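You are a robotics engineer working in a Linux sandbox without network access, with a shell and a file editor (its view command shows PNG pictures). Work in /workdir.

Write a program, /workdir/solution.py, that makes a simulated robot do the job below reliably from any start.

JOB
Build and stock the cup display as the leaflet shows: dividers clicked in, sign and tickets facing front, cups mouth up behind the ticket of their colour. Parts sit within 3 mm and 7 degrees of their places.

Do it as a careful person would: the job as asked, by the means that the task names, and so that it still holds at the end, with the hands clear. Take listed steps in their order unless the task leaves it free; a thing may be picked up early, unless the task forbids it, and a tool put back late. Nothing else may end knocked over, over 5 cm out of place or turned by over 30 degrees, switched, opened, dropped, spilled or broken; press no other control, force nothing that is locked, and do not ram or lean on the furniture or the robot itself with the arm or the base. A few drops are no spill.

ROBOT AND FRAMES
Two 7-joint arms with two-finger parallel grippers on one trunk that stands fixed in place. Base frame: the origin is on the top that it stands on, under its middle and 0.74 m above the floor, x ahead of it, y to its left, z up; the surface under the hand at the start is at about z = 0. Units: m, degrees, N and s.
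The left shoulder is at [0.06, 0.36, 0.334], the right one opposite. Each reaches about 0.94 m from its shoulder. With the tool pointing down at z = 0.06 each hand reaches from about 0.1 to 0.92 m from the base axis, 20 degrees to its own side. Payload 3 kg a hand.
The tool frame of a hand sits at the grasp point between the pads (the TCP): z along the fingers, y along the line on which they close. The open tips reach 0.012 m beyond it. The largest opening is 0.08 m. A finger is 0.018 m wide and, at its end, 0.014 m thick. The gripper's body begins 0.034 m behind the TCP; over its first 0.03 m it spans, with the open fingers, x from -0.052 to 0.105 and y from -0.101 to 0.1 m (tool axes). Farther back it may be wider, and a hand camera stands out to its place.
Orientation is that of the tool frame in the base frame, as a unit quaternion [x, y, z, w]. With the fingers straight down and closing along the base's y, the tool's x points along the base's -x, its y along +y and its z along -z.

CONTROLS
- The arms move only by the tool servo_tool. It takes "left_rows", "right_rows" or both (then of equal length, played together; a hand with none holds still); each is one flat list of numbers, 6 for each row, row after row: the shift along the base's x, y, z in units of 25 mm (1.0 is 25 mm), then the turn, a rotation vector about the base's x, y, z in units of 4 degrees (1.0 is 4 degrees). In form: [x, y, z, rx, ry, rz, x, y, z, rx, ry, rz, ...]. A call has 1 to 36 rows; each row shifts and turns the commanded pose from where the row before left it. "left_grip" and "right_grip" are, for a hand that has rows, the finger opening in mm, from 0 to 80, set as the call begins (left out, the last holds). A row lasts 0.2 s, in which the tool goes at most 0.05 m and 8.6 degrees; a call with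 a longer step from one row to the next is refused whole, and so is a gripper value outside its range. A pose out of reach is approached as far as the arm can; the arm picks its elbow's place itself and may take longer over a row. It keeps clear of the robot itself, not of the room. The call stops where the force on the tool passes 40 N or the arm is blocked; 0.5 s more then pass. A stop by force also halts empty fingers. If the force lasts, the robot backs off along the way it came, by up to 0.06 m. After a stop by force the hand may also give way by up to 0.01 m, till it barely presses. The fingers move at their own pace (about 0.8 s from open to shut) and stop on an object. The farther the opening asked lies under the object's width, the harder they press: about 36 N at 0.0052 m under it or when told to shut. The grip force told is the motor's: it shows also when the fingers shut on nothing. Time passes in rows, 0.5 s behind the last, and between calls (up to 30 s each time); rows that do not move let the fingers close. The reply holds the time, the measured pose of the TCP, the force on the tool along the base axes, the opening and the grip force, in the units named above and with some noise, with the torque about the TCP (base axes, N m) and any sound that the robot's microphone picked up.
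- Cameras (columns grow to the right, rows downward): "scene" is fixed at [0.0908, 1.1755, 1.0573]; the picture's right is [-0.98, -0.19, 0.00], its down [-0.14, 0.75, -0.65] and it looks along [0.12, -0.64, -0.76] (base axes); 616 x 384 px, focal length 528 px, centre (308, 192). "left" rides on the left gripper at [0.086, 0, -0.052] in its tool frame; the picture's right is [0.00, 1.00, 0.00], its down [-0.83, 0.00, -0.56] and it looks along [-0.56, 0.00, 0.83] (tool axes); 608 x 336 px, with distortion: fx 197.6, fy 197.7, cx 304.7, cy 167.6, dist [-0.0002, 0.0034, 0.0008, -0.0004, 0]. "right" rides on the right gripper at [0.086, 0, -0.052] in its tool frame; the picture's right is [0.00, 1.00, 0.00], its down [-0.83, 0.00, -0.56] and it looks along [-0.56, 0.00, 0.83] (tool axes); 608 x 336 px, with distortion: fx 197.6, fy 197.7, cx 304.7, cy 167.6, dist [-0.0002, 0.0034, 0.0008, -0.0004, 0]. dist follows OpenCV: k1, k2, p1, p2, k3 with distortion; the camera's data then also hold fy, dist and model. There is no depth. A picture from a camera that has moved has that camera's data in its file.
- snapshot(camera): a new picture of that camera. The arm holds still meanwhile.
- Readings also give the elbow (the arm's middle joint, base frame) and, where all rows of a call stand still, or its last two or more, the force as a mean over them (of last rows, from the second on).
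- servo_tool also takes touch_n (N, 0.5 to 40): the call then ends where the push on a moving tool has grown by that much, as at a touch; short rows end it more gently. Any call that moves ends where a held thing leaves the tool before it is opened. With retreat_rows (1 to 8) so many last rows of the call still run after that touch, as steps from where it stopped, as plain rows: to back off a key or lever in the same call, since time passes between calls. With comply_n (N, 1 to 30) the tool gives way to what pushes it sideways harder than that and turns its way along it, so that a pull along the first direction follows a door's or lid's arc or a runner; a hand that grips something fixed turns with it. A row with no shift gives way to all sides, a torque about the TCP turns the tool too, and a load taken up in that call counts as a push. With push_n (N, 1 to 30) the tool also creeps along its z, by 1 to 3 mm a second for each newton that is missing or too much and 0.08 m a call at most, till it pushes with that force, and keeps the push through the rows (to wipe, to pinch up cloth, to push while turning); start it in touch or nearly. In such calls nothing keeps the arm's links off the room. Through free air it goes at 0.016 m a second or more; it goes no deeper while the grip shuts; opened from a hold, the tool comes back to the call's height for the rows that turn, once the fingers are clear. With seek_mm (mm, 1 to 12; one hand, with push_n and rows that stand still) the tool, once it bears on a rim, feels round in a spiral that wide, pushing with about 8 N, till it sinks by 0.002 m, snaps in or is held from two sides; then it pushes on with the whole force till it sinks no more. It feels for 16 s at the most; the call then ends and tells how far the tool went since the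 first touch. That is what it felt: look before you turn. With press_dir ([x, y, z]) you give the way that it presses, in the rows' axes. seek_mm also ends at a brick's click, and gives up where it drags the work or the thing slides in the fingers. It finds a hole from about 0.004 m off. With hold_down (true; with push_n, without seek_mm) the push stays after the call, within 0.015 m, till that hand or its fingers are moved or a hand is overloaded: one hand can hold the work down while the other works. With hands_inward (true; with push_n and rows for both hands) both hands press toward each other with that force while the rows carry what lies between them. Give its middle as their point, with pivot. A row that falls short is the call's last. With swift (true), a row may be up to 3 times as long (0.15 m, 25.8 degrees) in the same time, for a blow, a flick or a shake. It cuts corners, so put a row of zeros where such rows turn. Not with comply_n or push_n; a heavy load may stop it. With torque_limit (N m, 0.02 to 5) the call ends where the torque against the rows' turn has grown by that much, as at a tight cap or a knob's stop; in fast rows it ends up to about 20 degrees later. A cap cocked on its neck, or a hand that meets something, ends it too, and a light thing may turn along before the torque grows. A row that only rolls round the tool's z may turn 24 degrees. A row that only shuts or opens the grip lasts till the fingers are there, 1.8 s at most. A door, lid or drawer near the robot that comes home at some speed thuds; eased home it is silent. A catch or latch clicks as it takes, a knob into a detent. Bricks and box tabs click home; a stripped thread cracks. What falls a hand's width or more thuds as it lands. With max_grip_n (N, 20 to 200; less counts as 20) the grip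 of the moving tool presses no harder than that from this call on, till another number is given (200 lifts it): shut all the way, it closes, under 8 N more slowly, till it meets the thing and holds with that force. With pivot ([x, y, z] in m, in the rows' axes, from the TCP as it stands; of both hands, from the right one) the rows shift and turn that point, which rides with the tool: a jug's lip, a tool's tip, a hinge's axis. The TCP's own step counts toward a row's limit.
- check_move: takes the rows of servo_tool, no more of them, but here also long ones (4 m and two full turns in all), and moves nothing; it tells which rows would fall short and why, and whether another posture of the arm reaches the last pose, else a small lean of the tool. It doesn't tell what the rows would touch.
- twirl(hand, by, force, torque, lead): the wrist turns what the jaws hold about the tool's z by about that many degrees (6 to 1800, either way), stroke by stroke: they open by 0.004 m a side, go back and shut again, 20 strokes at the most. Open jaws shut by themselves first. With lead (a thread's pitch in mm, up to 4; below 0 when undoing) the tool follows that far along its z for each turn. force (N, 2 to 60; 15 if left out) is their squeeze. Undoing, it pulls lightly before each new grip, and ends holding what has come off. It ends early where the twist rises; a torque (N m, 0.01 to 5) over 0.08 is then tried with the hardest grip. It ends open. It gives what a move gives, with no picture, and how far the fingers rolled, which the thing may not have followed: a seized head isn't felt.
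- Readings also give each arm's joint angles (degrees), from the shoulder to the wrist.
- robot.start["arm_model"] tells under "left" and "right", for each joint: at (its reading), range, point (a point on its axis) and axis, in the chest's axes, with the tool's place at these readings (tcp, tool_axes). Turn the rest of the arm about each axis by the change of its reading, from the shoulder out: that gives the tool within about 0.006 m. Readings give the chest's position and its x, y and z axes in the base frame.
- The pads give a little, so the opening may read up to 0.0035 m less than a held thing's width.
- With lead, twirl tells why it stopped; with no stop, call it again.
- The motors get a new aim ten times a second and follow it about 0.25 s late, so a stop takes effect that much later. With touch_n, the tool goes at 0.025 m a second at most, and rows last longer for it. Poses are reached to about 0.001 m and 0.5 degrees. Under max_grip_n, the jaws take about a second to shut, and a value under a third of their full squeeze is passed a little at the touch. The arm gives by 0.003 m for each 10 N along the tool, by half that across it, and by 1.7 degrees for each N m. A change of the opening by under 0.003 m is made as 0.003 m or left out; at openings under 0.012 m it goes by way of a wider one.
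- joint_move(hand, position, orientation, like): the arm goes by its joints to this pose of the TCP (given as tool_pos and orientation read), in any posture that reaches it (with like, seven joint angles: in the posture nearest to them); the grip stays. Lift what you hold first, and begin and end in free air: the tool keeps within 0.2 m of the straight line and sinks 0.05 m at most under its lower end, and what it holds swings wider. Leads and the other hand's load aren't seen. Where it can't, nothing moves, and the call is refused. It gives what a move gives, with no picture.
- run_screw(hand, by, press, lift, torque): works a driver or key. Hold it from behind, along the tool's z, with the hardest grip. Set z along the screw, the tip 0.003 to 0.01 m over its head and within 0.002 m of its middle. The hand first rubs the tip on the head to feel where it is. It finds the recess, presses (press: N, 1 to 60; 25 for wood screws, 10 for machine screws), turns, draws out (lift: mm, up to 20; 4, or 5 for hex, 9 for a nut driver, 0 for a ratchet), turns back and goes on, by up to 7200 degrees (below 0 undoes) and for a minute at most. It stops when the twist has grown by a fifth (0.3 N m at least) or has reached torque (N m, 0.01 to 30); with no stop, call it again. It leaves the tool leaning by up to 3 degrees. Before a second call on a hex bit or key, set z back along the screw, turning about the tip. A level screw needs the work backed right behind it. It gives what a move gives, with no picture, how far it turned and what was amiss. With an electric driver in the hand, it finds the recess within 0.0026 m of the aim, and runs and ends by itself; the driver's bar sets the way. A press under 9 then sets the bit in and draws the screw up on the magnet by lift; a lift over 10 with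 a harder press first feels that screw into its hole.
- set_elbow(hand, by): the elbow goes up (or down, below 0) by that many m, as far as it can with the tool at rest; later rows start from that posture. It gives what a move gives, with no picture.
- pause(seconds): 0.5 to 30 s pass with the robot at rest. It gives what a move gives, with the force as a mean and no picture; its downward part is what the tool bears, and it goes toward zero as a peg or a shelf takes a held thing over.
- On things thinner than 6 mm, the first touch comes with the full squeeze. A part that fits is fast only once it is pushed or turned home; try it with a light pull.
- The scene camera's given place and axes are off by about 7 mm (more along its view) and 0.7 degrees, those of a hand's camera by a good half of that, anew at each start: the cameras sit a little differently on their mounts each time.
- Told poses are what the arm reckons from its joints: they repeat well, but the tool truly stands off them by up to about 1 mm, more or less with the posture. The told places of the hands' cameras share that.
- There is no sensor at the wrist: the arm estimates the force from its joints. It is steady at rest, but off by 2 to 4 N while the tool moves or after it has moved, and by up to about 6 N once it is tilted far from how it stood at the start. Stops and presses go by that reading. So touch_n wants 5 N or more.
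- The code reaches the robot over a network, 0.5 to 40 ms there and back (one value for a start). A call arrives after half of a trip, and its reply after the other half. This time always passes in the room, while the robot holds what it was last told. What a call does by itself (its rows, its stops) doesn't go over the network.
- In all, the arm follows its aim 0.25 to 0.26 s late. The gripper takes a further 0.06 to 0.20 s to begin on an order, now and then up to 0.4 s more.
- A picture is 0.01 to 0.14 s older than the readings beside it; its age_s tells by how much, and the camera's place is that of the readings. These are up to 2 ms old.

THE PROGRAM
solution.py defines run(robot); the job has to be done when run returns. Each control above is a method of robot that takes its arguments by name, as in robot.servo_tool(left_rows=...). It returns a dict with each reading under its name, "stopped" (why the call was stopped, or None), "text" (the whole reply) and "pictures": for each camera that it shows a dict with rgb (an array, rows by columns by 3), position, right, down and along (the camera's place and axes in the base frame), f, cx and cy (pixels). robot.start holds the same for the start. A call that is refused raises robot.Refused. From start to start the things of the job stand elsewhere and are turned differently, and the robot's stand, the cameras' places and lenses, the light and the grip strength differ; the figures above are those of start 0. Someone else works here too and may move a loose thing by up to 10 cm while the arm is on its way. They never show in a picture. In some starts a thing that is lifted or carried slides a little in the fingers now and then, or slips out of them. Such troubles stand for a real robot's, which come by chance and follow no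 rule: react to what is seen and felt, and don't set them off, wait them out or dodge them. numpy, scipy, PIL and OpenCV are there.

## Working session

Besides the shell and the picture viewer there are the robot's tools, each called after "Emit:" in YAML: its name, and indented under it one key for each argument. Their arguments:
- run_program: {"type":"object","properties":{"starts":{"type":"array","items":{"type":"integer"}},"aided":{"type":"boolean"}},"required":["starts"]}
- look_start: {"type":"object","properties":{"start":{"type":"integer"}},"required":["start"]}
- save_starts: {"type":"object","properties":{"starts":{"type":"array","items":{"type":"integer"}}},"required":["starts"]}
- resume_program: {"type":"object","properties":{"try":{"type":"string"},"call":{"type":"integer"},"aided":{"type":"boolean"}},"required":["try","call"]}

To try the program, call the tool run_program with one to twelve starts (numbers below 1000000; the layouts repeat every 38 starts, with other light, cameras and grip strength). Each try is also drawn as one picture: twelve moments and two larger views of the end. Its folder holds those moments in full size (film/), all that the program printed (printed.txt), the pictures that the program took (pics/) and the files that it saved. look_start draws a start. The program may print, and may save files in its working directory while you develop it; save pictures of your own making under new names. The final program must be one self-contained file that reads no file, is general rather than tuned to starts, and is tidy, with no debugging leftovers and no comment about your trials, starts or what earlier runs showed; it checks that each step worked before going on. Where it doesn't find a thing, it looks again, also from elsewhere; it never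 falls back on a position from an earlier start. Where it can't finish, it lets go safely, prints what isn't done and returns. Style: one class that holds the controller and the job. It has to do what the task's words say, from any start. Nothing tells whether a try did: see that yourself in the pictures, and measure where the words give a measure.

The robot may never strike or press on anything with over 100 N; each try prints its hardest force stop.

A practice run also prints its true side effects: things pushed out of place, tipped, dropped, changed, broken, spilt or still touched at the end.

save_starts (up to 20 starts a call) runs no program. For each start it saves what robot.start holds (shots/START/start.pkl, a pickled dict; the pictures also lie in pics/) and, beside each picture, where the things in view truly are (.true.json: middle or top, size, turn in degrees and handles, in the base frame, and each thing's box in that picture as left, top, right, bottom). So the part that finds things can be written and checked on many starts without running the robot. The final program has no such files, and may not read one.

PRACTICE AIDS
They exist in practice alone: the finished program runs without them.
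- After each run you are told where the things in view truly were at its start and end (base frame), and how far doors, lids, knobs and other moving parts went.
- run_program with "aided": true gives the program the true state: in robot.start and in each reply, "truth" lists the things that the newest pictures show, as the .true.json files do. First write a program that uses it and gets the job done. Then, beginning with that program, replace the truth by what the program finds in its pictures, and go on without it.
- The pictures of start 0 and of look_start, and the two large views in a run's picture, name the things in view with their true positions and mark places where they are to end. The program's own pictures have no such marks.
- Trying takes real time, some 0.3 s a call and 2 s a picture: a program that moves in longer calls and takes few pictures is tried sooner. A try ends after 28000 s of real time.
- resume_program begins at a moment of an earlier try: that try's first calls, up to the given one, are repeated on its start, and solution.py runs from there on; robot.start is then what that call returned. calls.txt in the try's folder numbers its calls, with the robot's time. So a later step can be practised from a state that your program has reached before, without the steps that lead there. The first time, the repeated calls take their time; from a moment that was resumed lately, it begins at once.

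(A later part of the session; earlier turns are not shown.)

```bash
cd /workdir && cat src/d_sight.py
```

```text
# ---------------------------------------------------------------- pictures

def view_of(hand, picture, tool, mount, opening, riding):
    """A hand camera's picture in logarithms, with a mask of what the spheres riding on the tool leave free."""
    image = np.log(cv2.GaussianBlur(np.asarray(picture["rgb"], np.float32), (0, 0), 0.7) + 10)
    view = SimpleNamespace(hand=hand, tool=tool, pose=tool @ mount, image=image, opening=opening,
                           dist=picture.get("dist", np.zeros(5)),
                           focal=np.array([picture["f"], picture.get("fy", picture["f"])]),
                           centre=np.array([picture["cx"], picture["cy"]]))
    view.free = np.pad(np.ones(np.array(image.shape[:2]) - 6, np.uint8), 3)
    centres = apply(inverse(mount), riding[:, :3])
    for (column, row), depth, radius in zip(pixels_of(view, centres), centres[:, 2], riding[:, 3]):
        if depth > 0.03 and column > -500:
            cv2.circle(view.free, (round(column), round(row)), round(view.focal[0] * (radius + 4 * MM) / depth), 0, -1)
    return view


def pixels_of(view, points):
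    """Where points in the camera's own frame show in its picture; far outside it if they do not."""
    x, y, z = np.moveaxis(points, -1, 0)
    x, y = x / np.maximum(z, 1e-3), y / np.maximum(z, 1e-3)
    k1, k2, p1, p2, k3 = view.dist
    square = x * x + y * y
    radial = 1 + square * (k1 + square * (k2 + square * k3))
    bent = np.stack([x * radial + 2 * p1 * x * y + p2 * (square + 2 * x * x),
                     y * radial + 2 * p2 * x * y + p1 * (square + 2 * y * y)], -1)
    return np.where(((z > 0.01) & (square < 4))[..., None], view.centre + view.focal * bent, -1000)


def project(view, points):
    return pixels_of(view, apply(inverse(view.pose), points))


def sampled(image, pixels):
    grid = np.asarray(pixels, np.float32)
    values = cv2.remap(image, grid.reshape(len(grid), -1, 2), None, cv2.INTER_LINEAR)
    return values.reshape(grid.shape[:-1] + image.shape[2:])


# ---------------------------------------------------------------- how things look

# Mixtures of the logarithms of red, green and blue, in units of a contrast that is just plain to see.
LIGHT = np.array([0.5, 0.4, 0.1]) / 0.04
WARM = np.array([1.0, 0.0, -1.0]) / 0.06
PAPER = np.array([0.3, 1.0, -0.3]) / 0.05
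TINTS = {"red": np.array([10.0, -10.0, 0.0]), "yellow": np.array([3.0, 7.0, -10.0]), "green": np.array([-20.0, 20.0, 0.0])}
# The logarithms of red and of blue over green.
HUES = {"red": (1.1, -0.05), "yellow": (0.3, -1.15), "green": (-0.7, -0.4), None: (0.0, 0.0), "wood": (0.4, -0.5)}
X, Y, UP = np.eye(3)
# The parts of a row that describes one sample of an edge.
POINT, TANGENT, TOWARD, FACING, ALSO_FACING, TINT = (slice(first, first + 3) for first in range(0, 18, 3))


def edge(start, end, toward, tint, facing=UP, also_facing=None):
    """Samples of a line (mm) across which `tint` rises in the direction `toward`, to a camera on the side `facing`."""
    start, end = np.array(start, float), np.array(end, float)
    count = max(int(min(norm(end - start) / 2, 1.6 * norm(end - start) ** 0.5)), 1)
    points = start + (np.arange(count)[:, None] + 0.5) / count * (end - start)
    rest = np.r_[unit(end - start), toward, facing, facing if also_facing is None else also_facing, tint]
    return np.c_[points * MM, np.tile(rest, (count, 1))]


def outline(corners, tint):
    """Samples round a flat face within which `tint` is higher."""
    normal = unit(cross(corners[1] - corners[0], corners[2] - corners[1]))
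    return np.vstack([edge(start, end, cross(normal, unit(end - start)), tint, normal)
                      for start, end in zip(corners, np.roll(corners, -1, 0))])


def rectangle(x, y, z, half_x, half_y):
    return np.array([(x + a * half_x, y + b * half_y, z) for a, b in ((-1, -1), (1, -1), (1, 1), (-1, 1))], float)


def circle(radius, z):
    angles = np.linspace(0, 2 * np.pi, 48, endpoint=False)
    return np.c_[radius * np.cos(angles), radius * np.sin(angles), np.full(len(angles), z)]


def silhouette(profile, half, tint, above=-np.inf):
    """Samples of the edges of a plate with a convex (x, z) profile, each to be seen where just one of its faces is."""
    starts = np.insert(np.array(profile, float), 1, 0, 1)
    ends, lines = np.roll(starts, -1, 0), []
    normals = unit(cross(Y, ends - starts))
    for (start, end, normal, before), side in itertools.product(zip(starts, ends, normals, np.roll(normals, 1, 0)), (1, -1)):
        lines.append(edge(start - half * Y, start + half * Y, -normal - before, tint, side * normal, -side * before))
        lines += [edge(start + half * face, end + half * face, -normal - face, tint, side * normal, -side * face)
                  for face in (Y, -Y)]
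    lines = np.vstack(lines)
    return lines[lines[:, 2] > above * MM]


def ridge(start, end, z):
    """Samples along both sides of the bright top face of a thin upright plate."""
    return np.vstack([edge((start, 2.2 * side, z), (end, 2.2 * side, z), -side * Y, LIGHT) for side in (1, -1)])


def pad_edges(opening):
    """The edges of the dark finger pads, in the tool frame."""
    inner = opening / 2 / MM
    return np.vstack([line for side in (1, -1) for line in (
        edge((9, side * (inner + 9.05), -4), (9, side * (inner + 9.05), 8), side * Y, LIGHT / 4, X),
        edge((9, side * (inner + 1), 9.6), (9, side * (inner + 8), 9.6), UP, LIGHT / 4, X))])


def moved(edges, pose):
    turned = edges[:, 3:15].reshape(-1, 3) @ pose[:3, :3].T
    return np.c_[apply(pose, edges[:, POINT]), turned.reshape(-1, 12), edges[:, TINT]]


DIVIDER_PROFILE = [(-70, -23), (70, -23), (70, 7), (68.8, 13.1), (65.3, 18.3), (60.1, 21.8), (54, 23),
                   (-62, 23), (-67.5, 20.5), (-70, 15)]


def guise_of(item):
    """The name under which `looks` knows a thing as it is now."""
    if item.kind == "divider" and not upright(item):
        return "lying divider"
    return f"{item.colour} ticket" if item.kind == "ticket" else item.kind


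def block(half, bottom, top):
    return [(-half, bottom), (half, bottom), (half, top), (-half, top)]


@functools.cache
def looks(guise):
    """How a thing rests on the table, the level edges by which it is sought and those by which it is measured."""
    def known(rest, sought, edges=None, yaws=(0, 180), variants=(np.eye(4), turn("z", 180)), merit=0.6):
        return SimpleNamespace(rest=rest, sought=moved(sought, rest), edges=sought if edges is None else edges,
                               yaws=np.arange(*yaws, 0.2 / np.abs(sought[:, :2]).max()), variants=variants, merit=merit)

    if guise == "tray":
        slots = [rectangle(SLOT_ROW[card] / MM, lane / MM, 18.3, 2.3, 25.8)
                 for card in ("stop", "ticket") for lane in LANES.values()]
        slots.append(rectangle(SLOT_ROW["sign"] / MM, 0, 18.3, 2, 110.2))
        return known(np.eye(4), np.vstack([outline(slot, -LIGHT / 2) for slot in slots]), yaws=(-60, 60), variants=[np.eye(4)])
    if guise == "leaflet":
        corners = np.array([(-212, -30, 10), (-212, 0, 6), (212, 0, 6), (212, -30, 10)])
        foot = np.vstack([edge(start, end, cross(unit(end - start), UP), PAPER) for start, end in zip(corners, corners[1:])])
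        return known(np.eye(4), foot, yaws=(60, 120), variants=[np.eye(4)], merit=0.5)
    if guise == "cup":
        rim = np.vstack([outline(circle(29.6, 29.5), LIGHT), outline(circle(25.7, 29.5), -LIGHT)])
        return known(shift(z=0.03), rim, yaws=(0, 1), variants=[np.eye(4)], merit=0.5)
    if guise == "lying divider":
        face = np.array([(x, 6 if z < 0 else 2, z) for x, z in DIVIDER_PROFILE[::-1]])
        grooves = [edge((-68, 6 * side, -16), (68, 6 * side, -16), -UP, LIGHT, side * Y) for side in (1, -1)]
        foot = silhouette(block(70, -23, -16), 6, LIGHT)
        edges = np.vstack([*grooves, silhouette(DIVIDER_PROFILE, 2, LIGHT, -15), foot[foot[:, 2] < -16.5 * MM]])
        return known(shift(z=4 * MM) @ turn("x", 96), np.vstack([outline(face, LIGHT), grooves[0]]), edges, (0, 360))
    if guise == "divider":
        blade, top = silhouette(DIVIDER_PROFILE, 2, 3 * WARM, -15), ridge(-62, 56, 23)
        foot = silhouette(block(70, -23, -16), 6, 3 * WARM)
        return known(shift(z=0.023), top, np.vstack([top, blade[np.abs(blade[:, 3]) < 1], foot[foot[:, 4] != 0]]),
                     variants=[turn("z", flip) @ shift(x=along * MM) for flip in (0, 180) for along in (-7, 0, 7)])
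    if guise == "sign":
        band = outline(np.array([(110, 2, 2), (-110, 2, 2), (-110, 2, 75), (110, 2, 75)]), TINTS["red"])
        top = outline(rectangle(0, 0, 75, 110, 2.2), LIGHT)
        return known(shift(z=0.08), top, np.vstack([top, band]))
    if guise == "rack":
        return known(np.eye(4), outline(rectangle(0, 0, 12, 104, 42), WARM / 2), silhouette(block(104, 0, 18), 42, WARM), merit=0.5)
    colour, _, kind = guise.rpartition(" ")
    length, thickness, height = SIZE[kind] / MM / 2
    return known(shift(z=height * MM), silhouette(block(length, -height, height), thickness, TINTS.get(colour, -2 * WARM), 14 - height))


# ---------------------------------------------------------------- finding and fitting

def slopes(views, grid, height, tint):
    """The views' mean direction in which a tint rises on a level plane, as complex numbers no longer than one."""
    total, weights = 0, 1e-3
    for view in views:
        points = apply(inverse(view.pose), np.dstack([*grid, np.full_like(grid[0], height)])).astype(np.float32)
        pixels = pixels_of(view, points)
        level = sampled(view.image @ np.float32(tint), pixels)
        slope = (cv2.Sobel(level, -1, 0, 1) + 1j * cv2.Sobel(level, -1, 1, 0)) / 8
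        weight = sampled(view.free, pixels) * (view.pose[2, 3] - height) ** 2 / dot(points, points) ** 2 / 10
        total, weights = total + weight * slope / np.hypot(np.abs(slope), 1), weights + weight
    return total / np.maximum(weights, 0.5)


def candidates(views, edges, low, high, yaws, count):
    """The likeliest planar poses of some level edges between two corners, each with its score."""
    cell = 2 * MM
    rim = int(np.abs(edges[:, :2]).max() * 1.2 / cell) + 2
    shape = [fft.next_fast_len(int((b - a) / cell) + 2 * rim + 1) for a, b in zip(low, high)]
    grid = np.array(low, np.float32)[:, None, None] + (np.indices(shape, np.float32) - rim) * cell
    edges = edges[np.abs(edges[:, 5]) < 0.2]
    layers, layer_of = np.unique(np.c_[np.round(edges[:, 2] / cell) * cell, np.abs(edges[:, TINT])], axis=0, return_inverse=True)
    layers = [edges[layer_of.ravel() == index] for index in range(len(layers))]
    spectra = [fft.fft2(slopes(views, grid, layer[:, 2].mean(), layer[0, TINT]).astype(np.complex64)) for layer in layers]
    best, best_yaw = np.zeros(shape), np.zeros(shape)
    for yaw in yaws:
        product = 0
        for layer, spectrum in zip(layers, spectra):
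            turned, stamp = moved(layer, turn("z", yaw)), np.zeros(shape, np.complex64)
            rising = unit(turned[:, 6:8]) @ (1, 1j) * np.sign(layer[:, TINT] @ layer[0, TINT])
            np.add.at(stamp, tuple(np.round(turned[:, :2] / cell).astype(int).T), rising)
            product = product + spectrum * fft.fft2(stamp).conj()
        score = fft.ifft2(product).real / len(edges)
        best_yaw[score > best], best = yaw, np.maximum(best, score)
    inside = (grid[0] >= low[0]) & (grid[0] <= high[0]) & (grid[1] >= low[1]) & (grid[1] <= high[1])
    peaks = np.argwhere(inside & (best > 0) & (best == ndimage.maximum_filter(best * inside, 9)))
    peaks = sorted(map(tuple, peaks), key=lambda peak: -best[peak])[:count]
    return [(best[peak], planar(grid[0][peak], grid[1][peak], best_yaw[peak])) for peak in peaks]


def match(view, edges, pose, reach, masked=True):
    """The edge samples in sight and, for each, the pixel within `reach` metres at which the picture shows it."""
    placed = moved(edges, pose)
    sight = view.pose[:3, 3] - placed[:, POINT]
    pixels = project(view, placed[:, POINT])
    ahead = project(view, placed[:, POINT] + 1e-4 * placed[:, TANGENT]) - pixels
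    inward = project(view, placed[:, POINT] + 1e-4 * placed[:, TOWARD]) - pixels
    seen = np.minimum(dot(placed[:, FACING], sight), dot(placed[:, ALSO_FACING], sight)) > 0
    seen &= (sampled(view.free | (not masked), pixels) > 0) & (norm(ahead) > 3e-5 * view.focal[0] / norm(sight))
    if not seen.any():
        return None
    pixels, ahead, edges, sight = pixels[seen], unit(ahead[seen]), edges[seen], sight[seen]
    normals = ahead[:, ::-1] * (1, -1)
    normals *= np.sign(dot(normals, inward[seen]))[:, None]
    spread = np.clip(reach * view.focal[0] / norm(sight), 1.2, 12)[:, None]
    steps = np.arange(-np.ceil(spread.max()) - 1.5, np.ceil(spread.max()) + 1.6, 0.5)
    lines = pixels[:, None] + steps[:, None] * normals[:, None]
    profile = dot(sum(sampled(view.image, lines + aside * ahead[:, None]) for aside in (-1.2, 0, 1.2)) / 3, edges[:, None, TINT])
    slope, steps = (profile[:, 3:] - profile[:, :-3]) / 1.5, (steps[3:] + steps[:-3]) / 2
    before, peak, after, steps = slope[:, :-2], slope[:, 1:-1], slope[:, 2:], steps[1:-1]
    merit = np.where((peak >= before) & (peak > after) & (np.abs(steps) <= spread + 0.3),
                     np.sqrt(np.maximum(peak, 0)) * np.exp(-(steps / spread) ** 2 / 2), 0)
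    best = np.arange(len(merit)), merit.argmax(1)
    offset = steps[best[1]] + 0.25 * (before - after)[best] / np.minimum((before + after - 2 * peak)[best], -1e-6)
    strength = np.where(merit[best] > 0, np.maximum(peak[best], 0), 0)
    offset = np.where(strength > 0, offset, 0)
    return SimpleNamespace(view=view, points=edges[:, POINT], pixels=pixels + offset[:, None] * normals, normals=normals,
                           weight=strength ** 2 / (strength ** 2 + 0.5), offset=offset, seen=seen)


def misfit(found, pose):
    """How far (pixels) the matched samples lie off, and how that changes as the thing or the camera is nudged."""
    view = found.view
    relative = inverse(view.pose) @ pose
    points = apply(relative, found.points)
    pull = np.c_[found.normals, -dot(found.normals, points[:, :2]) / points[:, 2]] * view.focal[0] / points[:, 2:]
    own = pull @ relative[:3, :3]
    return (dot(found.pixels - pixels_of(view, points), found.normals),
            np.c_[own, cross(found.points, own)], -np.c_[pull, cross(points, pull)])


def robust_step(rows, errors, weights, stiffness, start, noise):
    """The change that best removes the errors, heedless of outliers, against springs that are stretched by `start`."""
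    change = np.zeros(rows.shape[1])
    for scale in (4, 2, 1, 1, 1):
        trust = weights / (1 + ((errors - rows @ change) / (scale * noise)) ** 2) ** 2
        change = np.linalg.solve(rows.T * trust @ rows + np.diag(stiffness), rows.T * trust @ errors - stiffness * start)
    return change


def sliding(pose):
    """The nudges with which a thing slides and turns on a level top."""
    x, y, z = pose[:3, :3]
    return np.array([np.r_[x, 0, 0, 0], np.r_[y, 0, 0, 0], np.r_[0, 0, 0, z * 10]]).T


def freedom_of(guise, pose):
    """The nudges that a thing at rest allows: a cup need not turn, and the sign may lean in its holder."""
    if guise == "cup":
        return sliding(pose)[:, :2]
    return np.c_[sliding(pose), (0, 0, 0, 8, 0, 0)] if guise == "sign" else sliding(pose)


def fitted(views, edges, pose, freedom=None, reaches=(3, 2, 1.5), leeway=5 * MM):
    """The pose near the given one at which the edges fit the views best."""
    freedom = sliding(pose) if freedom is None else freedom
    total = np.zeros(freedom.shape[1])
    for reach in reaches:
        matches = [found for view in views if (found := match(view, edges, pose, reach * MM))]
        if matches:
            errors, rows, _ = (np.concatenate(part) for part in zip(*(misfit(found, pose) for found in matches)))
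            weights = np.concatenate([found.weight for found in matches])
            change = robust_step(rows @ freedom, errors, weights, np.full(len(total), leeway ** -2), total, 0.8)
            pose, total = nudged(pose, freedom @ change), total + change
    return pose


def support(views, edges, pose):
    """The share of the edges in sight that the views bear out, and how much evidence that is."""
    matches = [found for view in views if (found := match(view, edges, pose, 1.5 * MM))]
    nearness = [norm(found.view.pose[:3, 3] - pose[:3, 3]) ** -4 for found in matches]
    shown = sum(near * (found.weight * (np.abs(found.offset) < 1.3)).sum() for near, found in zip(nearness, matches))
    return shown / max(sum(near * len(found.weight) for near, found in zip(nearness, matches)), 1e-9), shown


def align_by_pads(views):
    """Corrects one camera's views roughly, by the finger pads, which stay put in the mean of its pictures."""
    mean, edges = copy.copy(views[0]), pad_edges(views[0].opening)
    mean.image, mean.free, mean.pose = sum(view.image for view in views) / len(views), mean.free | 1, CAMERA
    fits = [fitted([mean], edges, frame(CAMERA[:3, :3] @ offset * MM), np.eye(6)[:, :3], (4, 3, 1.5))
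            for offset in itertools.product((0, -5, 5), (0, -5, 5), (0, -7, 7, -14, 14))]
    tool = max(fits, key=lambda fit: support([mean], edges, fit)[0])
    for view in views:
        view.pose = view.tool @ inverse(tool) @ CAMERA


def calibrated(views, tray):
    """How each camera sits on its hand, from the pads and the tray together, and the tray's pose."""
    mounts = {hand: next((inverse(view.tool) @ view.pose for view in views if view.hand == hand), CAMERA)
              for hand in HANDS}
    stiffness, total = np.r_[np.full(3, 0.05), np.tile(np.repeat((6 * MM, 0.006), 3), 2)] ** -2, np.zeros(15)
    for reach in (5, 4, 3, 2, 2, 1.5):
        blocks = [np.zeros((0, 17))]
        for view in views:
            targets = [(match(view, pad_edges(view.opening), view.tool, 1.5 * MM, masked=False), view.tool,
                        4 / sum(other.hand == view.hand for other in views), 0)]
            if norm(view.pose[:2, 3] - tray[:2, 3]) < 0.3:
                targets.append((match(view, looks("tray").edges, tray, reach * MM), tray, 0.1, 1))
            for found, pose, weight, free in targets:
                if found:
                    errors, own, camera = misfit(found, pose)
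                    blocks.append(np.c_[errors, weight * found.weight, free * own @ sliding(pose),
                                        camera * (view.hand == "left"), camera * (view.hand == "right")])
        table = np.vstack(blocks)
        change = robust_step(table[:, 2:], table[:, 0], table[:, 1], stiffness, total, 0.5 * reach)
        total, tray = total + change, nudged(tray, sliding(tray) @ change[:3])
        mounts = {hand: nudged(mounts[hand], part) for hand, part in zip(HANDS, change[3:].reshape(2, 6))}
        for view in views:
            view.pose = view.tool @ mounts[view.hand]
    return mounts, tray


def measured(views, guise, pose, reaches=(3, 2, 1.5)):
    """The pose near the given one that fits a thing best, with its support."""
    pose = fitted(views, looks(guise).edges, pose, freedom_of(guise, pose), reaches)
    share, evidence = support(views, looks(guise).edges, pose)
    return SimpleNamespace(pose=pose, share=share, evidence=evidence)


def sightings(views, guise, low, high, count):
    """The fits, best first, of the things of one guise that the views show between two corners of the table."""
    model, found = looks(guise), []
    for score, pose in candidates(views, model.sought, low, high, model.yaws, count):
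        if score > model.merit - 0.25:
            fit = max((measured(views, guise, pose @ model.rest @ variant, (4, 3, 2, 1.5)) for variant in model.variants),
                      key=lambda fit: fit.evidence)
            fit.merit = (score + fit.share) / 2
            found.append(fit)
    return sorted((fit for fit in found if fit.merit > model.merit), key=lambda fit: -fit.merit)


def hues_at(views, points, normals):
    """The logarithms of red and of blue over green, against the table's grey, wherever the views show the points."""
    found = [np.zeros((0, 2))]
    for view in views:
        pixels = project(view, points)
        seen = (dot(unit(view.pose[:3, 3] - points), normals) > 0.25) & (sampled(view.free, pixels) > 0)
        colours = sampled(view.image, pixels)[seen] - np.median(view.image[::8, ::8], (0, 1))
        found.append(colours[:, ::2] - colours[:, 1:2])
    return np.vstack(found)


def colour_of(views, pose):
    """The colour that a cup's wall mostly shows, if any."""
    points = np.vstack([circle(27, 20), circle(25.5, 10)]) * MM
    hues = hues_at(views, apply(pose, points), (unit(points * (1, 1, 0)) - 0.14 * UP) @ pose[:3, :3].T)
    nearest = norm(hues[:, None] - np.array(list(HUES.values()))).argmin(1)
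    votes = np.bincount(nearest, minlength=len(HUES))[:len(LANES)]
    return list(HUES)[votes.argmax()] if votes.max() > 0.25 * len(hues) else None


def columns_over(views, low, high):
    """The x, y and height of what looks brown or red from wherever it is seen, between two corners of the table."""
    axes = [np.arange(a, b, 0.02) for a, b in zip(low, high)] + [np.arange(0.01, 0.2, 0.015)]
    points = np.stack(np.meshgrid(*axes, indexing="ij"), -1).reshape(-1, len(axes[2]), 3)
    hits, misses = 0, 0
    for view in views:
        warmth = view.image[..., 0] - view.image[..., 1]
        warm = cv2.dilate(np.uint8(warmth - np.median(warmth) > 0.2), np.ones((13, 13), np.uint8))
        pixels = project(view, points)
        seen = sampled(view.free, pixels) * (norm(points - view.pose[:3, 3]) < 0.5)
        hits, misses = hits + seen * sampled(warm, pixels), misses + seen * sampled(1 - warm, pixels)
    filled = (hits > 1) & (misses == 0)
    return np.c_[points[:, 0, :2], (filled * points[..., 2]).max(1)][filled[:, 0]]


def looking_at(x, y, azimuth=0, lean=12, distance=0.38):
    """The tool pose from which the hand's camera looks down at a spot on the table."""
    return planar(x, y, azimuth) @ turn("y", -lean) @ shift(z=distance) @ turn("y", 34) @ DOWN @ frame(-CAMERA[:3, 3])
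```

```bash
cd /workdir && cat src/f_look.py src/g_handle.py
```

```text
    # ------------------------------------------------------------ looking

    def look(self, hand):
        self.servo(hand, rest=1)
        picture = self.robot.snapshot(camera=hand)["pictures"][hand]
        return view_of(hand, picture, self.tool(hand), self.mounts[hand], self.opening(hand), self.on_tool(hand))

    def look_from(self, poses, hands=HANDS, enough=np.inf):
        """Pictures from those of the tool poses that an empty hand reaches, the nearer hand first."""
        views = []
        for pose in poses:
            for hand in sorted(hands, key=lambda hand: pose[1, 3] * MIRROR[hand][1]):
                if len(views) < enough and not self.load[hand] and self.go_to(hand, pose):
                    self.set_opening(hand, 0.08)
                    views.append(self.look(hand))
                    break
        return views

    def look_over_bench(self, azimuth=0):
        spots = [(0.49, y) for y in (0.1, 0.3, 0.5, 0.7)] + [(0.3, y) for y in (0.7, 0.5, 0.3, 0.1, -0.1, -0.3, -0.5)]
        spots += [(0.49, y) for y in (-0.5, -0.3, -0.1)]
        return self.look_from([looking_at(x, y, azimuth) for x, y in spots])

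    def look_round(self, x, y):
        poses = [looking_at(x + dx, y + dy, azimuth, 12, 0.36) for azimuth in (0, 60, -60)
                 for dx, dy in ((0, 0.09), (0, -0.09), (0.1, 0))]
        return self.look_from(poses, enough=3)

    def find_tray(self, views):
        """Adds close views of what looks most like the tray and calibrates the cameras on it. Its pose, if it is the tray."""
        def align():
            for hand in {view.hand for view in views}:
                align_by_pads([view for view in views if view.hand == hand])

        align()
        model = looks("tray")
        for _, pose in candidates(views, model.sought, *BENCH, model.yaws, 1):
            for hand in HANDS[::-1]:
                poses = [looking_at(*pose[:2, 3], azimuth, 20, 0.3) for azimuth in (90, -90, 45, -45, 0)]
                views += self.look_from(poses, [hand], enough=2)
            align()
            mounts, pose = calibrated(views, pose)
            if support(views, model.edges, pose)[0] > model.merit:
                self.mounts = mounts
                return pose
        return None

    def survey(self):
        """Finds the tray, how the cameras sit, the parts, and what else the arms must keep off."""
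        views = []
        for azimuth in (0, 45, -45):
            views += self.look_over_bench(azimuth)
            if (pose := self.find_tray(views)) is not None:
                break
        else:
            raise RuntimeError("the tray is nowhere to be seen")
        self.tray, self.trouble = thing("tray", pose), pose[:2, 3]
        self.things, self.places = [self.tray], places_in(pose)
        self.take_stock(views, *BENCH)
        if self.missing():
            views += self.look_over_bench(30)
            self.take_stock(views, *BENCH)
        self.fixtures = [TABLE, *WALLS, *self.obstacles(views)]

    def obstacles(self, views):
        """The leaflets on their stands and the tall things of other jobs."""
        feet = []
        for fit in sightings(views, "leaflet", (self.tray.pose[0, 3] + 0.15, BENCH[0][1]), BENCH[1], 12):
            if all(norm(fit.pose[:3, 3] - foot[:3, 3]) > 0.4 for foot in feet):
                feet.append(fit.pose)
        found = [leaflet_solid(foot) for foot in feet] or NOT_YET_SEEN[1:]
        columns = columns_over(views, *BENCH)
        known = found + [row for item in self.things for row in solids_of(item)]
        strange = solid_gaps(columns * (1, 1, 0) + (0, 0, 0.01), 0.0, known) > 0.022
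        return found + [post(x, y, 0, height + 0.015, 0.012) for x, y, height in columns[strange]]

    # ------------------------------------------------------------ keeping track of the parts

    def missing(self):
        return [kind for kind, count in KIT.items() if sum(item.kind == kind for item in self.things) < count]

    def take_stock(self, views, low, high):
        """Replaces what is known of the loose things between two corners of the table by what the views show."""
        def stays(item):
            x, y = (item.stand or item).pose[:2, 3]
            return item.place or item.kind in ("tray", "holder") or not (low[0] < x < high[0] and low[1] < y < high[1])

        self.things = [item for item in self.things if stays(item)]
        if not any(item is self.rack for item in self.things):
            for fit in sightings(views, "rack", low, high, 2)[:1]:
                self.read_rack(views, fit.pose)
        for kind, guises in (("sign", ["sign"]), ("cup", ["cup"]), ("divider", ["divider", "lying divider"])):
            fits = [fit for guise in guises if kind in self.missing() for fit in sightings(views, guise, low, high, 3 * KIT[kind])]
            for fit in sorted(fits, key=lambda fit: -fit.merit):
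                others = [row for item in self.things if item.kind == kind for row in solids_of(item)]
                foot = np.array([[*fit.pose[:2, 3], 8 * MM]])
                if kind in self.missing() and solid_gaps(foot, 0.0, [WALLS[0], *others])[0] > 4 * MM:
                    self.note(views, kind, fit.pose)

    def note(self, views, kind, pose):
        """Adds a sighted part to the known things."""
        item = thing(kind, pose, colour_of(views, pose) if kind == "cup" else None)
        if kind == "divider" and upright(item) and pose[0, 0] < 0:
            item.pose = measured(views, kind, pose @ turn("z", 180)).pose
        if kind == "sign":
            foot = apply(pose, (0, 0, -SIZE[kind][2] / 2))
            self.things = [other for other in self.things if other.kind != "holder"]
            self.things.append(thing("holder", planar(*foot[:2], yaw_of(pose))))
        if kind != "cup" or item.colour:
            self.things.append(item)

    def read_rack(self, views, pose):
        """Notes the rack and the cards in it. The tickets' prices face away from the stops."""
        def tickets(pose):
            shares = [{colour: measured(views, f"{colour} ticket", pose @ slot, (2, 1.5)).share for colour in LANES}
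                      for slot in RACK_SLOTS["ticket"]]
            return [(max(share, key=share.get), pose @ slot)
                    for slot, share in zip(RACK_SLOTS["ticket"], shares) if max(share.values()) > 0.4]

        pose = max(pose, pose @ turn("z", 180), key=lambda pose: len(tickets(pose)))
        home = self.rack.home if self.rack and norm(self.rack.home[:3, 3] - pose[:3, 3]) < 0.05 else pose
        self.rack = thing("rack", pose)
        self.rack.home = home
        self.things += [self.rack, *(thing("ticket", slot, colour, self.rack) for colour, slot in tickets(pose))]
        stops = sorted((measured(views, "stop", pose @ slot, (1.5,)).share, index) for index, slot in enumerate(RACK_SLOTS["stop"]))
        for share, index in stops[::-1]:
            if share > 0.3 and "stop" in self.missing():
                self.things.append(thing("stop", pose @ RACK_SLOTS["stop"][index], stand=self.rack))

    def look_again(self, hand, item):
        """Measures a part anew from just above it, with the camera of the hand that is to take it."""
        views = [self.look(hand)]
        whole = item.stand or item
        edges = np.vstack([moved(looks(guise_of(other)).edges, inverse(whole.pose) @ other.pose)
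                           for other in self.things if other is whole or other.stand is whole])
        pose = fitted(views, edges, whole.pose, freedom_of(whole.kind, whole.pose), (6, 4, 3, 2, 1.5))
        if support(views, edges, pose)[0] < 0.35:
            raise RuntimeError(f"a {item.kind} is no longer where it was")
        self.move_stand(whole, pose)

    def check_placed(self, hand, item):
        """Whether a part that was just let go stands where it should. A slot itself holds a card true."""
        if item.kind in ("divider", "stop"):
            return True
        views, guesses = [self.look(hand)], [item.pose]
        if item.kind == "sign":
            views = self.look_round(*item.pose[:2, 3])
            foot = shift(z=SIZE["sign"][2] / 2)
            guesses = [item.pose @ inverse(foot) @ turn("x", lean) @ foot for lean in range(-6, 7, 2)]
        fit = max((measured(views, guise_of(item), guess, (5, 3, 2, 1.5)) for guess in guesses), key=lambda fit: fit.evidence)
        if fit.share < 0.35:
            raise RuntimeError(f"a {item.kind} is not where it was let go")
        if item.kind == "ticket":
            return True
        aim, item.pose = item.pose, fit.pose
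        return norm(fit.pose[:3, 3] - aim[:3, 3]) < TOLERANCE

    # ------------------------------------------------------------ choosing a grasp

    def approach(self, hand, item, stages, clearance):
        """The posture above the last of some low tool poses, each with its opening, from which the hand reaches all."""
        key = (hand, id(item), *((np.round(tool, 4) + 0.0).tobytes() for tool, _ in stages), stages[0][1])
            if id(item) not in self.known:
                self.known[id(item)] = np.array(self.solids(without=[item]))
            self.known[key] = self.search_approach(hand, stages, self.known[id(item)], LIFT[item.kind], clearance)

    def search_approach(self, hand, stages, solids, lift, clearance):
        gap = FAR
        for tool, opening in stages:
            spheres = hand_spheres(opening)
            centres = np.array([apply(shift(z=up) @ tool, spheres[:, :3]) for up in (0, 0.008, 0.02)])
            gap = min(gap, solid_gaps(centres, spheres[:, 3], solids).min() - clearance)
            if gap < 0 or solid_gaps(centres, spheres[:, 3], ROBOT_SOLIDS).min() < 0:
                return None
        poses = [tool for tool, _ in stages]
        poses += [shift(z=share * lift) @ poses[-1] for share in (0.5, 1)]
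        found = self.posture_for(hand, poses, BODY_SPHERES, solids, -0.01, RAISED)
        if found:
            found.cost += np.exp(-gap / (2 * MM))
            found.cost += 2 * sum(hand == other and np.abs(pose - poses[-1]).max() < 0.05 for other, pose in self.shunned)
        return found

    def way_to_take(self, hand, item, hold):
        clearance = min(1 * MM, (hold.opening - hold.width) / 2 - 1.5 * MM) if upright(item) else -0.5 * MM
        return self.approach(hand, item, [(item.pose @ hold.pose, hold.opening)], clearance)

    def way_to_leave(self, hand, item, hold, place):
        """The cheapest way to leave the part at the place: its end pose, its leading side and the posture above."""
        ways, opening = [], hold.release if place.slotted or item.kind == "cup" else hold.width + 16 * MM
        for end, side in itertools.product(alike(item.kind, place.pose), hold.sides if place.slotted else (0,)):
            stages = [(shift(z=hold.drop * abs(side)) @ end @ hold.pose, opening)]
            if side:
                entries = [pitched(item.kind, side, along, 0, sink, ENTRY_PITCH[item.kind])
                           for along, sink in ((0, 4 * MM), (RIM_TOUCH, 2.5 * MM))]
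                stages += [(end @ entry @ hold.pose, hold.width) for entry in entries]
            if side and item.kind == "divider":
                stages.insert(0, (fingertip_on(end, hold), 0))
            way = self.approach(hand, item, stages, -0.5 * MM if hold.drop else 0.5 * MM)
            if way:
                ways.append(SimpleNamespace(hand=hand, hold=hold, end=end, side=side, opening=opening, **vars(way)))
        return min(ways, key=lambda way: way.cost, default=None)

    def plan_transfer(self, item, place, bound=np.inf):
        """The cheapest way in which one hand takes an upright part and leaves it at the place."""
        best = None
        for hold, hand in itertools.product(grasps_from_above(item.kind) if upright(item) else (), HANDS):
            if hold.cost + 1.0 > bound:
                break
            leave = self.way_to_leave(hand, item, hold, place)
            take = leave and hold.cost + leave.cost < bound and self.way_to_take(hand, item, hold)
            if take and hold.cost + take.cost + leave.cost < bound:
                bound = hold.cost + take.cost + leave.cost
                best = SimpleNamespace(item=item, place=place, hand=hand, hold=hold, joints=take.joints,
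                                       meeting=None, leave=leave, cost=bound)
        return best

    def plan_meeting(self, giver, first, second):
        """Where in the air, and in which postures, one hand can pass a part to the other."""
        taker, solids = OTHER[giver], self.solids() + [LOW_THINGS]
        back, wrist = shift(z=-BACK_OFF), np.array([(0, 0, -0.12, 0.01)])
        for pose in meeting_poses(giver, first, second):
            give = self.posture_for(giver, [pose @ first.pose @ back, pose @ first.pose],
                                    hand_spheres(first.opening), solids, TRAVEL_MARGIN, RAISED)
            take = give and self.posture_for(taker, [pose @ second.pose, pose @ second.pose @ back],
                                             wrist, solids, TRAVEL_MARGIN, give.joints)
            if take and give.cost + take.cost < 2.5:
                return SimpleNamespace(give=give.joints, take=take.joints)
        return None

    def plan_handover(self, item, place, bound=np.inf):
        """A way in which one hand picks up a fallen part and the other takes it over by its top."""
        if upright(item):
            return None
        takes = [(hand, hold, self.way_to_take(hand, item, hold))
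                 for hold, hand in itertools.product(grasps_when_fallen(item), HANDS)]
        takes = sorted((take for take in takes if take[2]), key=lambda take: take[1].cost + take[2].cost)
        for hand, first, take in takes:
            cost = first.cost + take.cost
            for second in grasps_from_above(item.kind) if cost < bound else ():
                leave = hands_apart(first, second) and self.way_to_leave(OTHER[hand], item, second, place)
                meeting = leave and self.plan_meeting(hand, first, second)
                if meeting:
                    return SimpleNamespace(item=item, place=place, hand=hand, hold=first, joints=take.joints,
                                           meeting=meeting, leave=leave, cost=cost)
        return None

    def resting_spots(self, item):
        """Clear spots in and around the tray on which a part can stand for a while."""
        spots = [(x, y, SEAT) for y in LANES.values() for x in (-0.03, 0.03)]
        spots += [(x, y, 0) for x, y in ((0.15, -0.08), (0.15, 0), (0, -0.18), (0, 0.18), (0.08, 0.2), (0, 0.25))]
        others = self.solids(without=[item])[1:]
        for (x, y, z), yaw in itertools.product(spots, (0, 90, 180, 270)):
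            pose = self.tray.pose @ planar(x, y, yaw, z + SIZE[item.kind][2] / 2)
            spheres = part_spheres(item.kind, shift(z=0.02) @ pose)
            if solid_gaps(spheres[:, :3], spheres[:, 3], others).min() > 10 * MM:
                yield SimpleNamespace(pose=pose, slotted=False)

    def plan_regrasp(self, item, place, bound=np.inf):
        """A way to stand a part on a spot from which it can be taken anew and brought to its place."""
        best, pose = None, item.pose
        for spot in self.resting_spots(item):
            item.pose = spot.pose
            second = self.plan_transfer(item, place, bound - 1.0)
            item.pose = pose
            first = second and (self.plan_transfer if upright(item) else self.plan_handover)(item, spot, bound - second.cost)
            if first:
                best, bound = first, first.cost + second.cost - 0.3
                best.cost += second.cost
        return best

    def ways_to_take(self, item):
        for hold, hand in itertools.product(grasps_from_above(item.kind), HANDS):
            way = self.way_to_take(hand, item, hold)
            if way and way.cost < 3:
                yield SimpleNamespace(item=item, hand=hand, hold=hold, joints=way.joints)

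    def move_stand(self, stand, pose):
        """Notes that a rack or holder now stands elsewhere, with the parts in it."""
        for item in self.things:
            if item.stand is stand:
                item.pose = pose @ inverse(stand.pose) @ item.pose
        stand.pose, self.known = pose, {}

    def plan_drag(self, rack):
        """If a card is out of reach, a way to draw the rack a little by another, so that all are within reach."""
        cards = [item for item in self.things if item.stand is rack]
        self.known, here = {}, rack.pose
        reachable = [card for card in cards if next(self.ways_to_take(card), None)]
        if len(reachable) in (0, len(cards)):
            return None
        handles = [way for card in reachable for way in itertools.islice(self.ways_to_take(card), 4)]
        others, plan = self.solids(without=[rack, *cards])[1:], None
        for distance, angle in itertools.product((0.025, 0.04), (0, 40, -40, 75, -75, 110)):
            step = apply(turn("z", angle), (distance, 0, 0)) + rack.home[:3, 3] - here[:3, 3]
            spheres = part_spheres("rack", frame(step) @ here)
            if not plan and solid_gaps(spheres[:, :3], spheres[:, 3], others).min() > 3 * MM:
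                self.move_stand(rack, frame(step) @ here)
                if all(next(self.ways_to_take(card), None) for card in cards):
                    plan = next((way for way in handles if self.way_to_take(way.hand, way.item, way.hold)), None)
                if plan:
                    plan.step = step
                self.move_stand(rack, here)
        return plan

    def vacant(self, place, item):
        """Whether no other loose part lies on the place."""
        others = [row for other in self.things if other.kind in KIT and not other.place and other is not item
                  for row in solids_of(other)]
        spheres = part_spheres(item.kind, place.pose)
        return solid_gaps(spheres[:, :3], spheres[:, 3], [WALLS[0], *others]).min() > 0

    def plan_next(self, kind):
        """The plan for the next part of a kind. The middle lane's card never goes in last, for want of room."""
        places = [place for place in self.places if place.kind == kind and not place.item]
        if kind in ("stop", "ticket") and len(places) == 2:
            places = [place for place in places if place.lane == 0] or places
        if kind in ("divider", "cup"):
            places = places[:1]
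        loose = [item for item in self.things if item.kind == kind and not item.place]
        self.known = {}
        for planner, good_enough in ((self.plan_transfer, 2), (self.plan_handover, 2), (self.plan_regrasp, 6)):
            best = None
            if planner == self.plan_regrasp:
                middle = np.mean([item.pose[:3, 3] for item in loose] or [np.zeros(3)], 0)
                loose.sort(key=lambda item: norm(item.pose[:3, 3] - middle))
            for place, item in itertools.product(places, loose):
                if item.colour == place.colour and self.vacant(place, item) and not (best and best.cost < good_enough):
                    best = planner(item, place, best.cost if best else np.inf) or best
            if best:
                return best
        raise RuntimeError(f"no way to bring a {kind} to its place")
```

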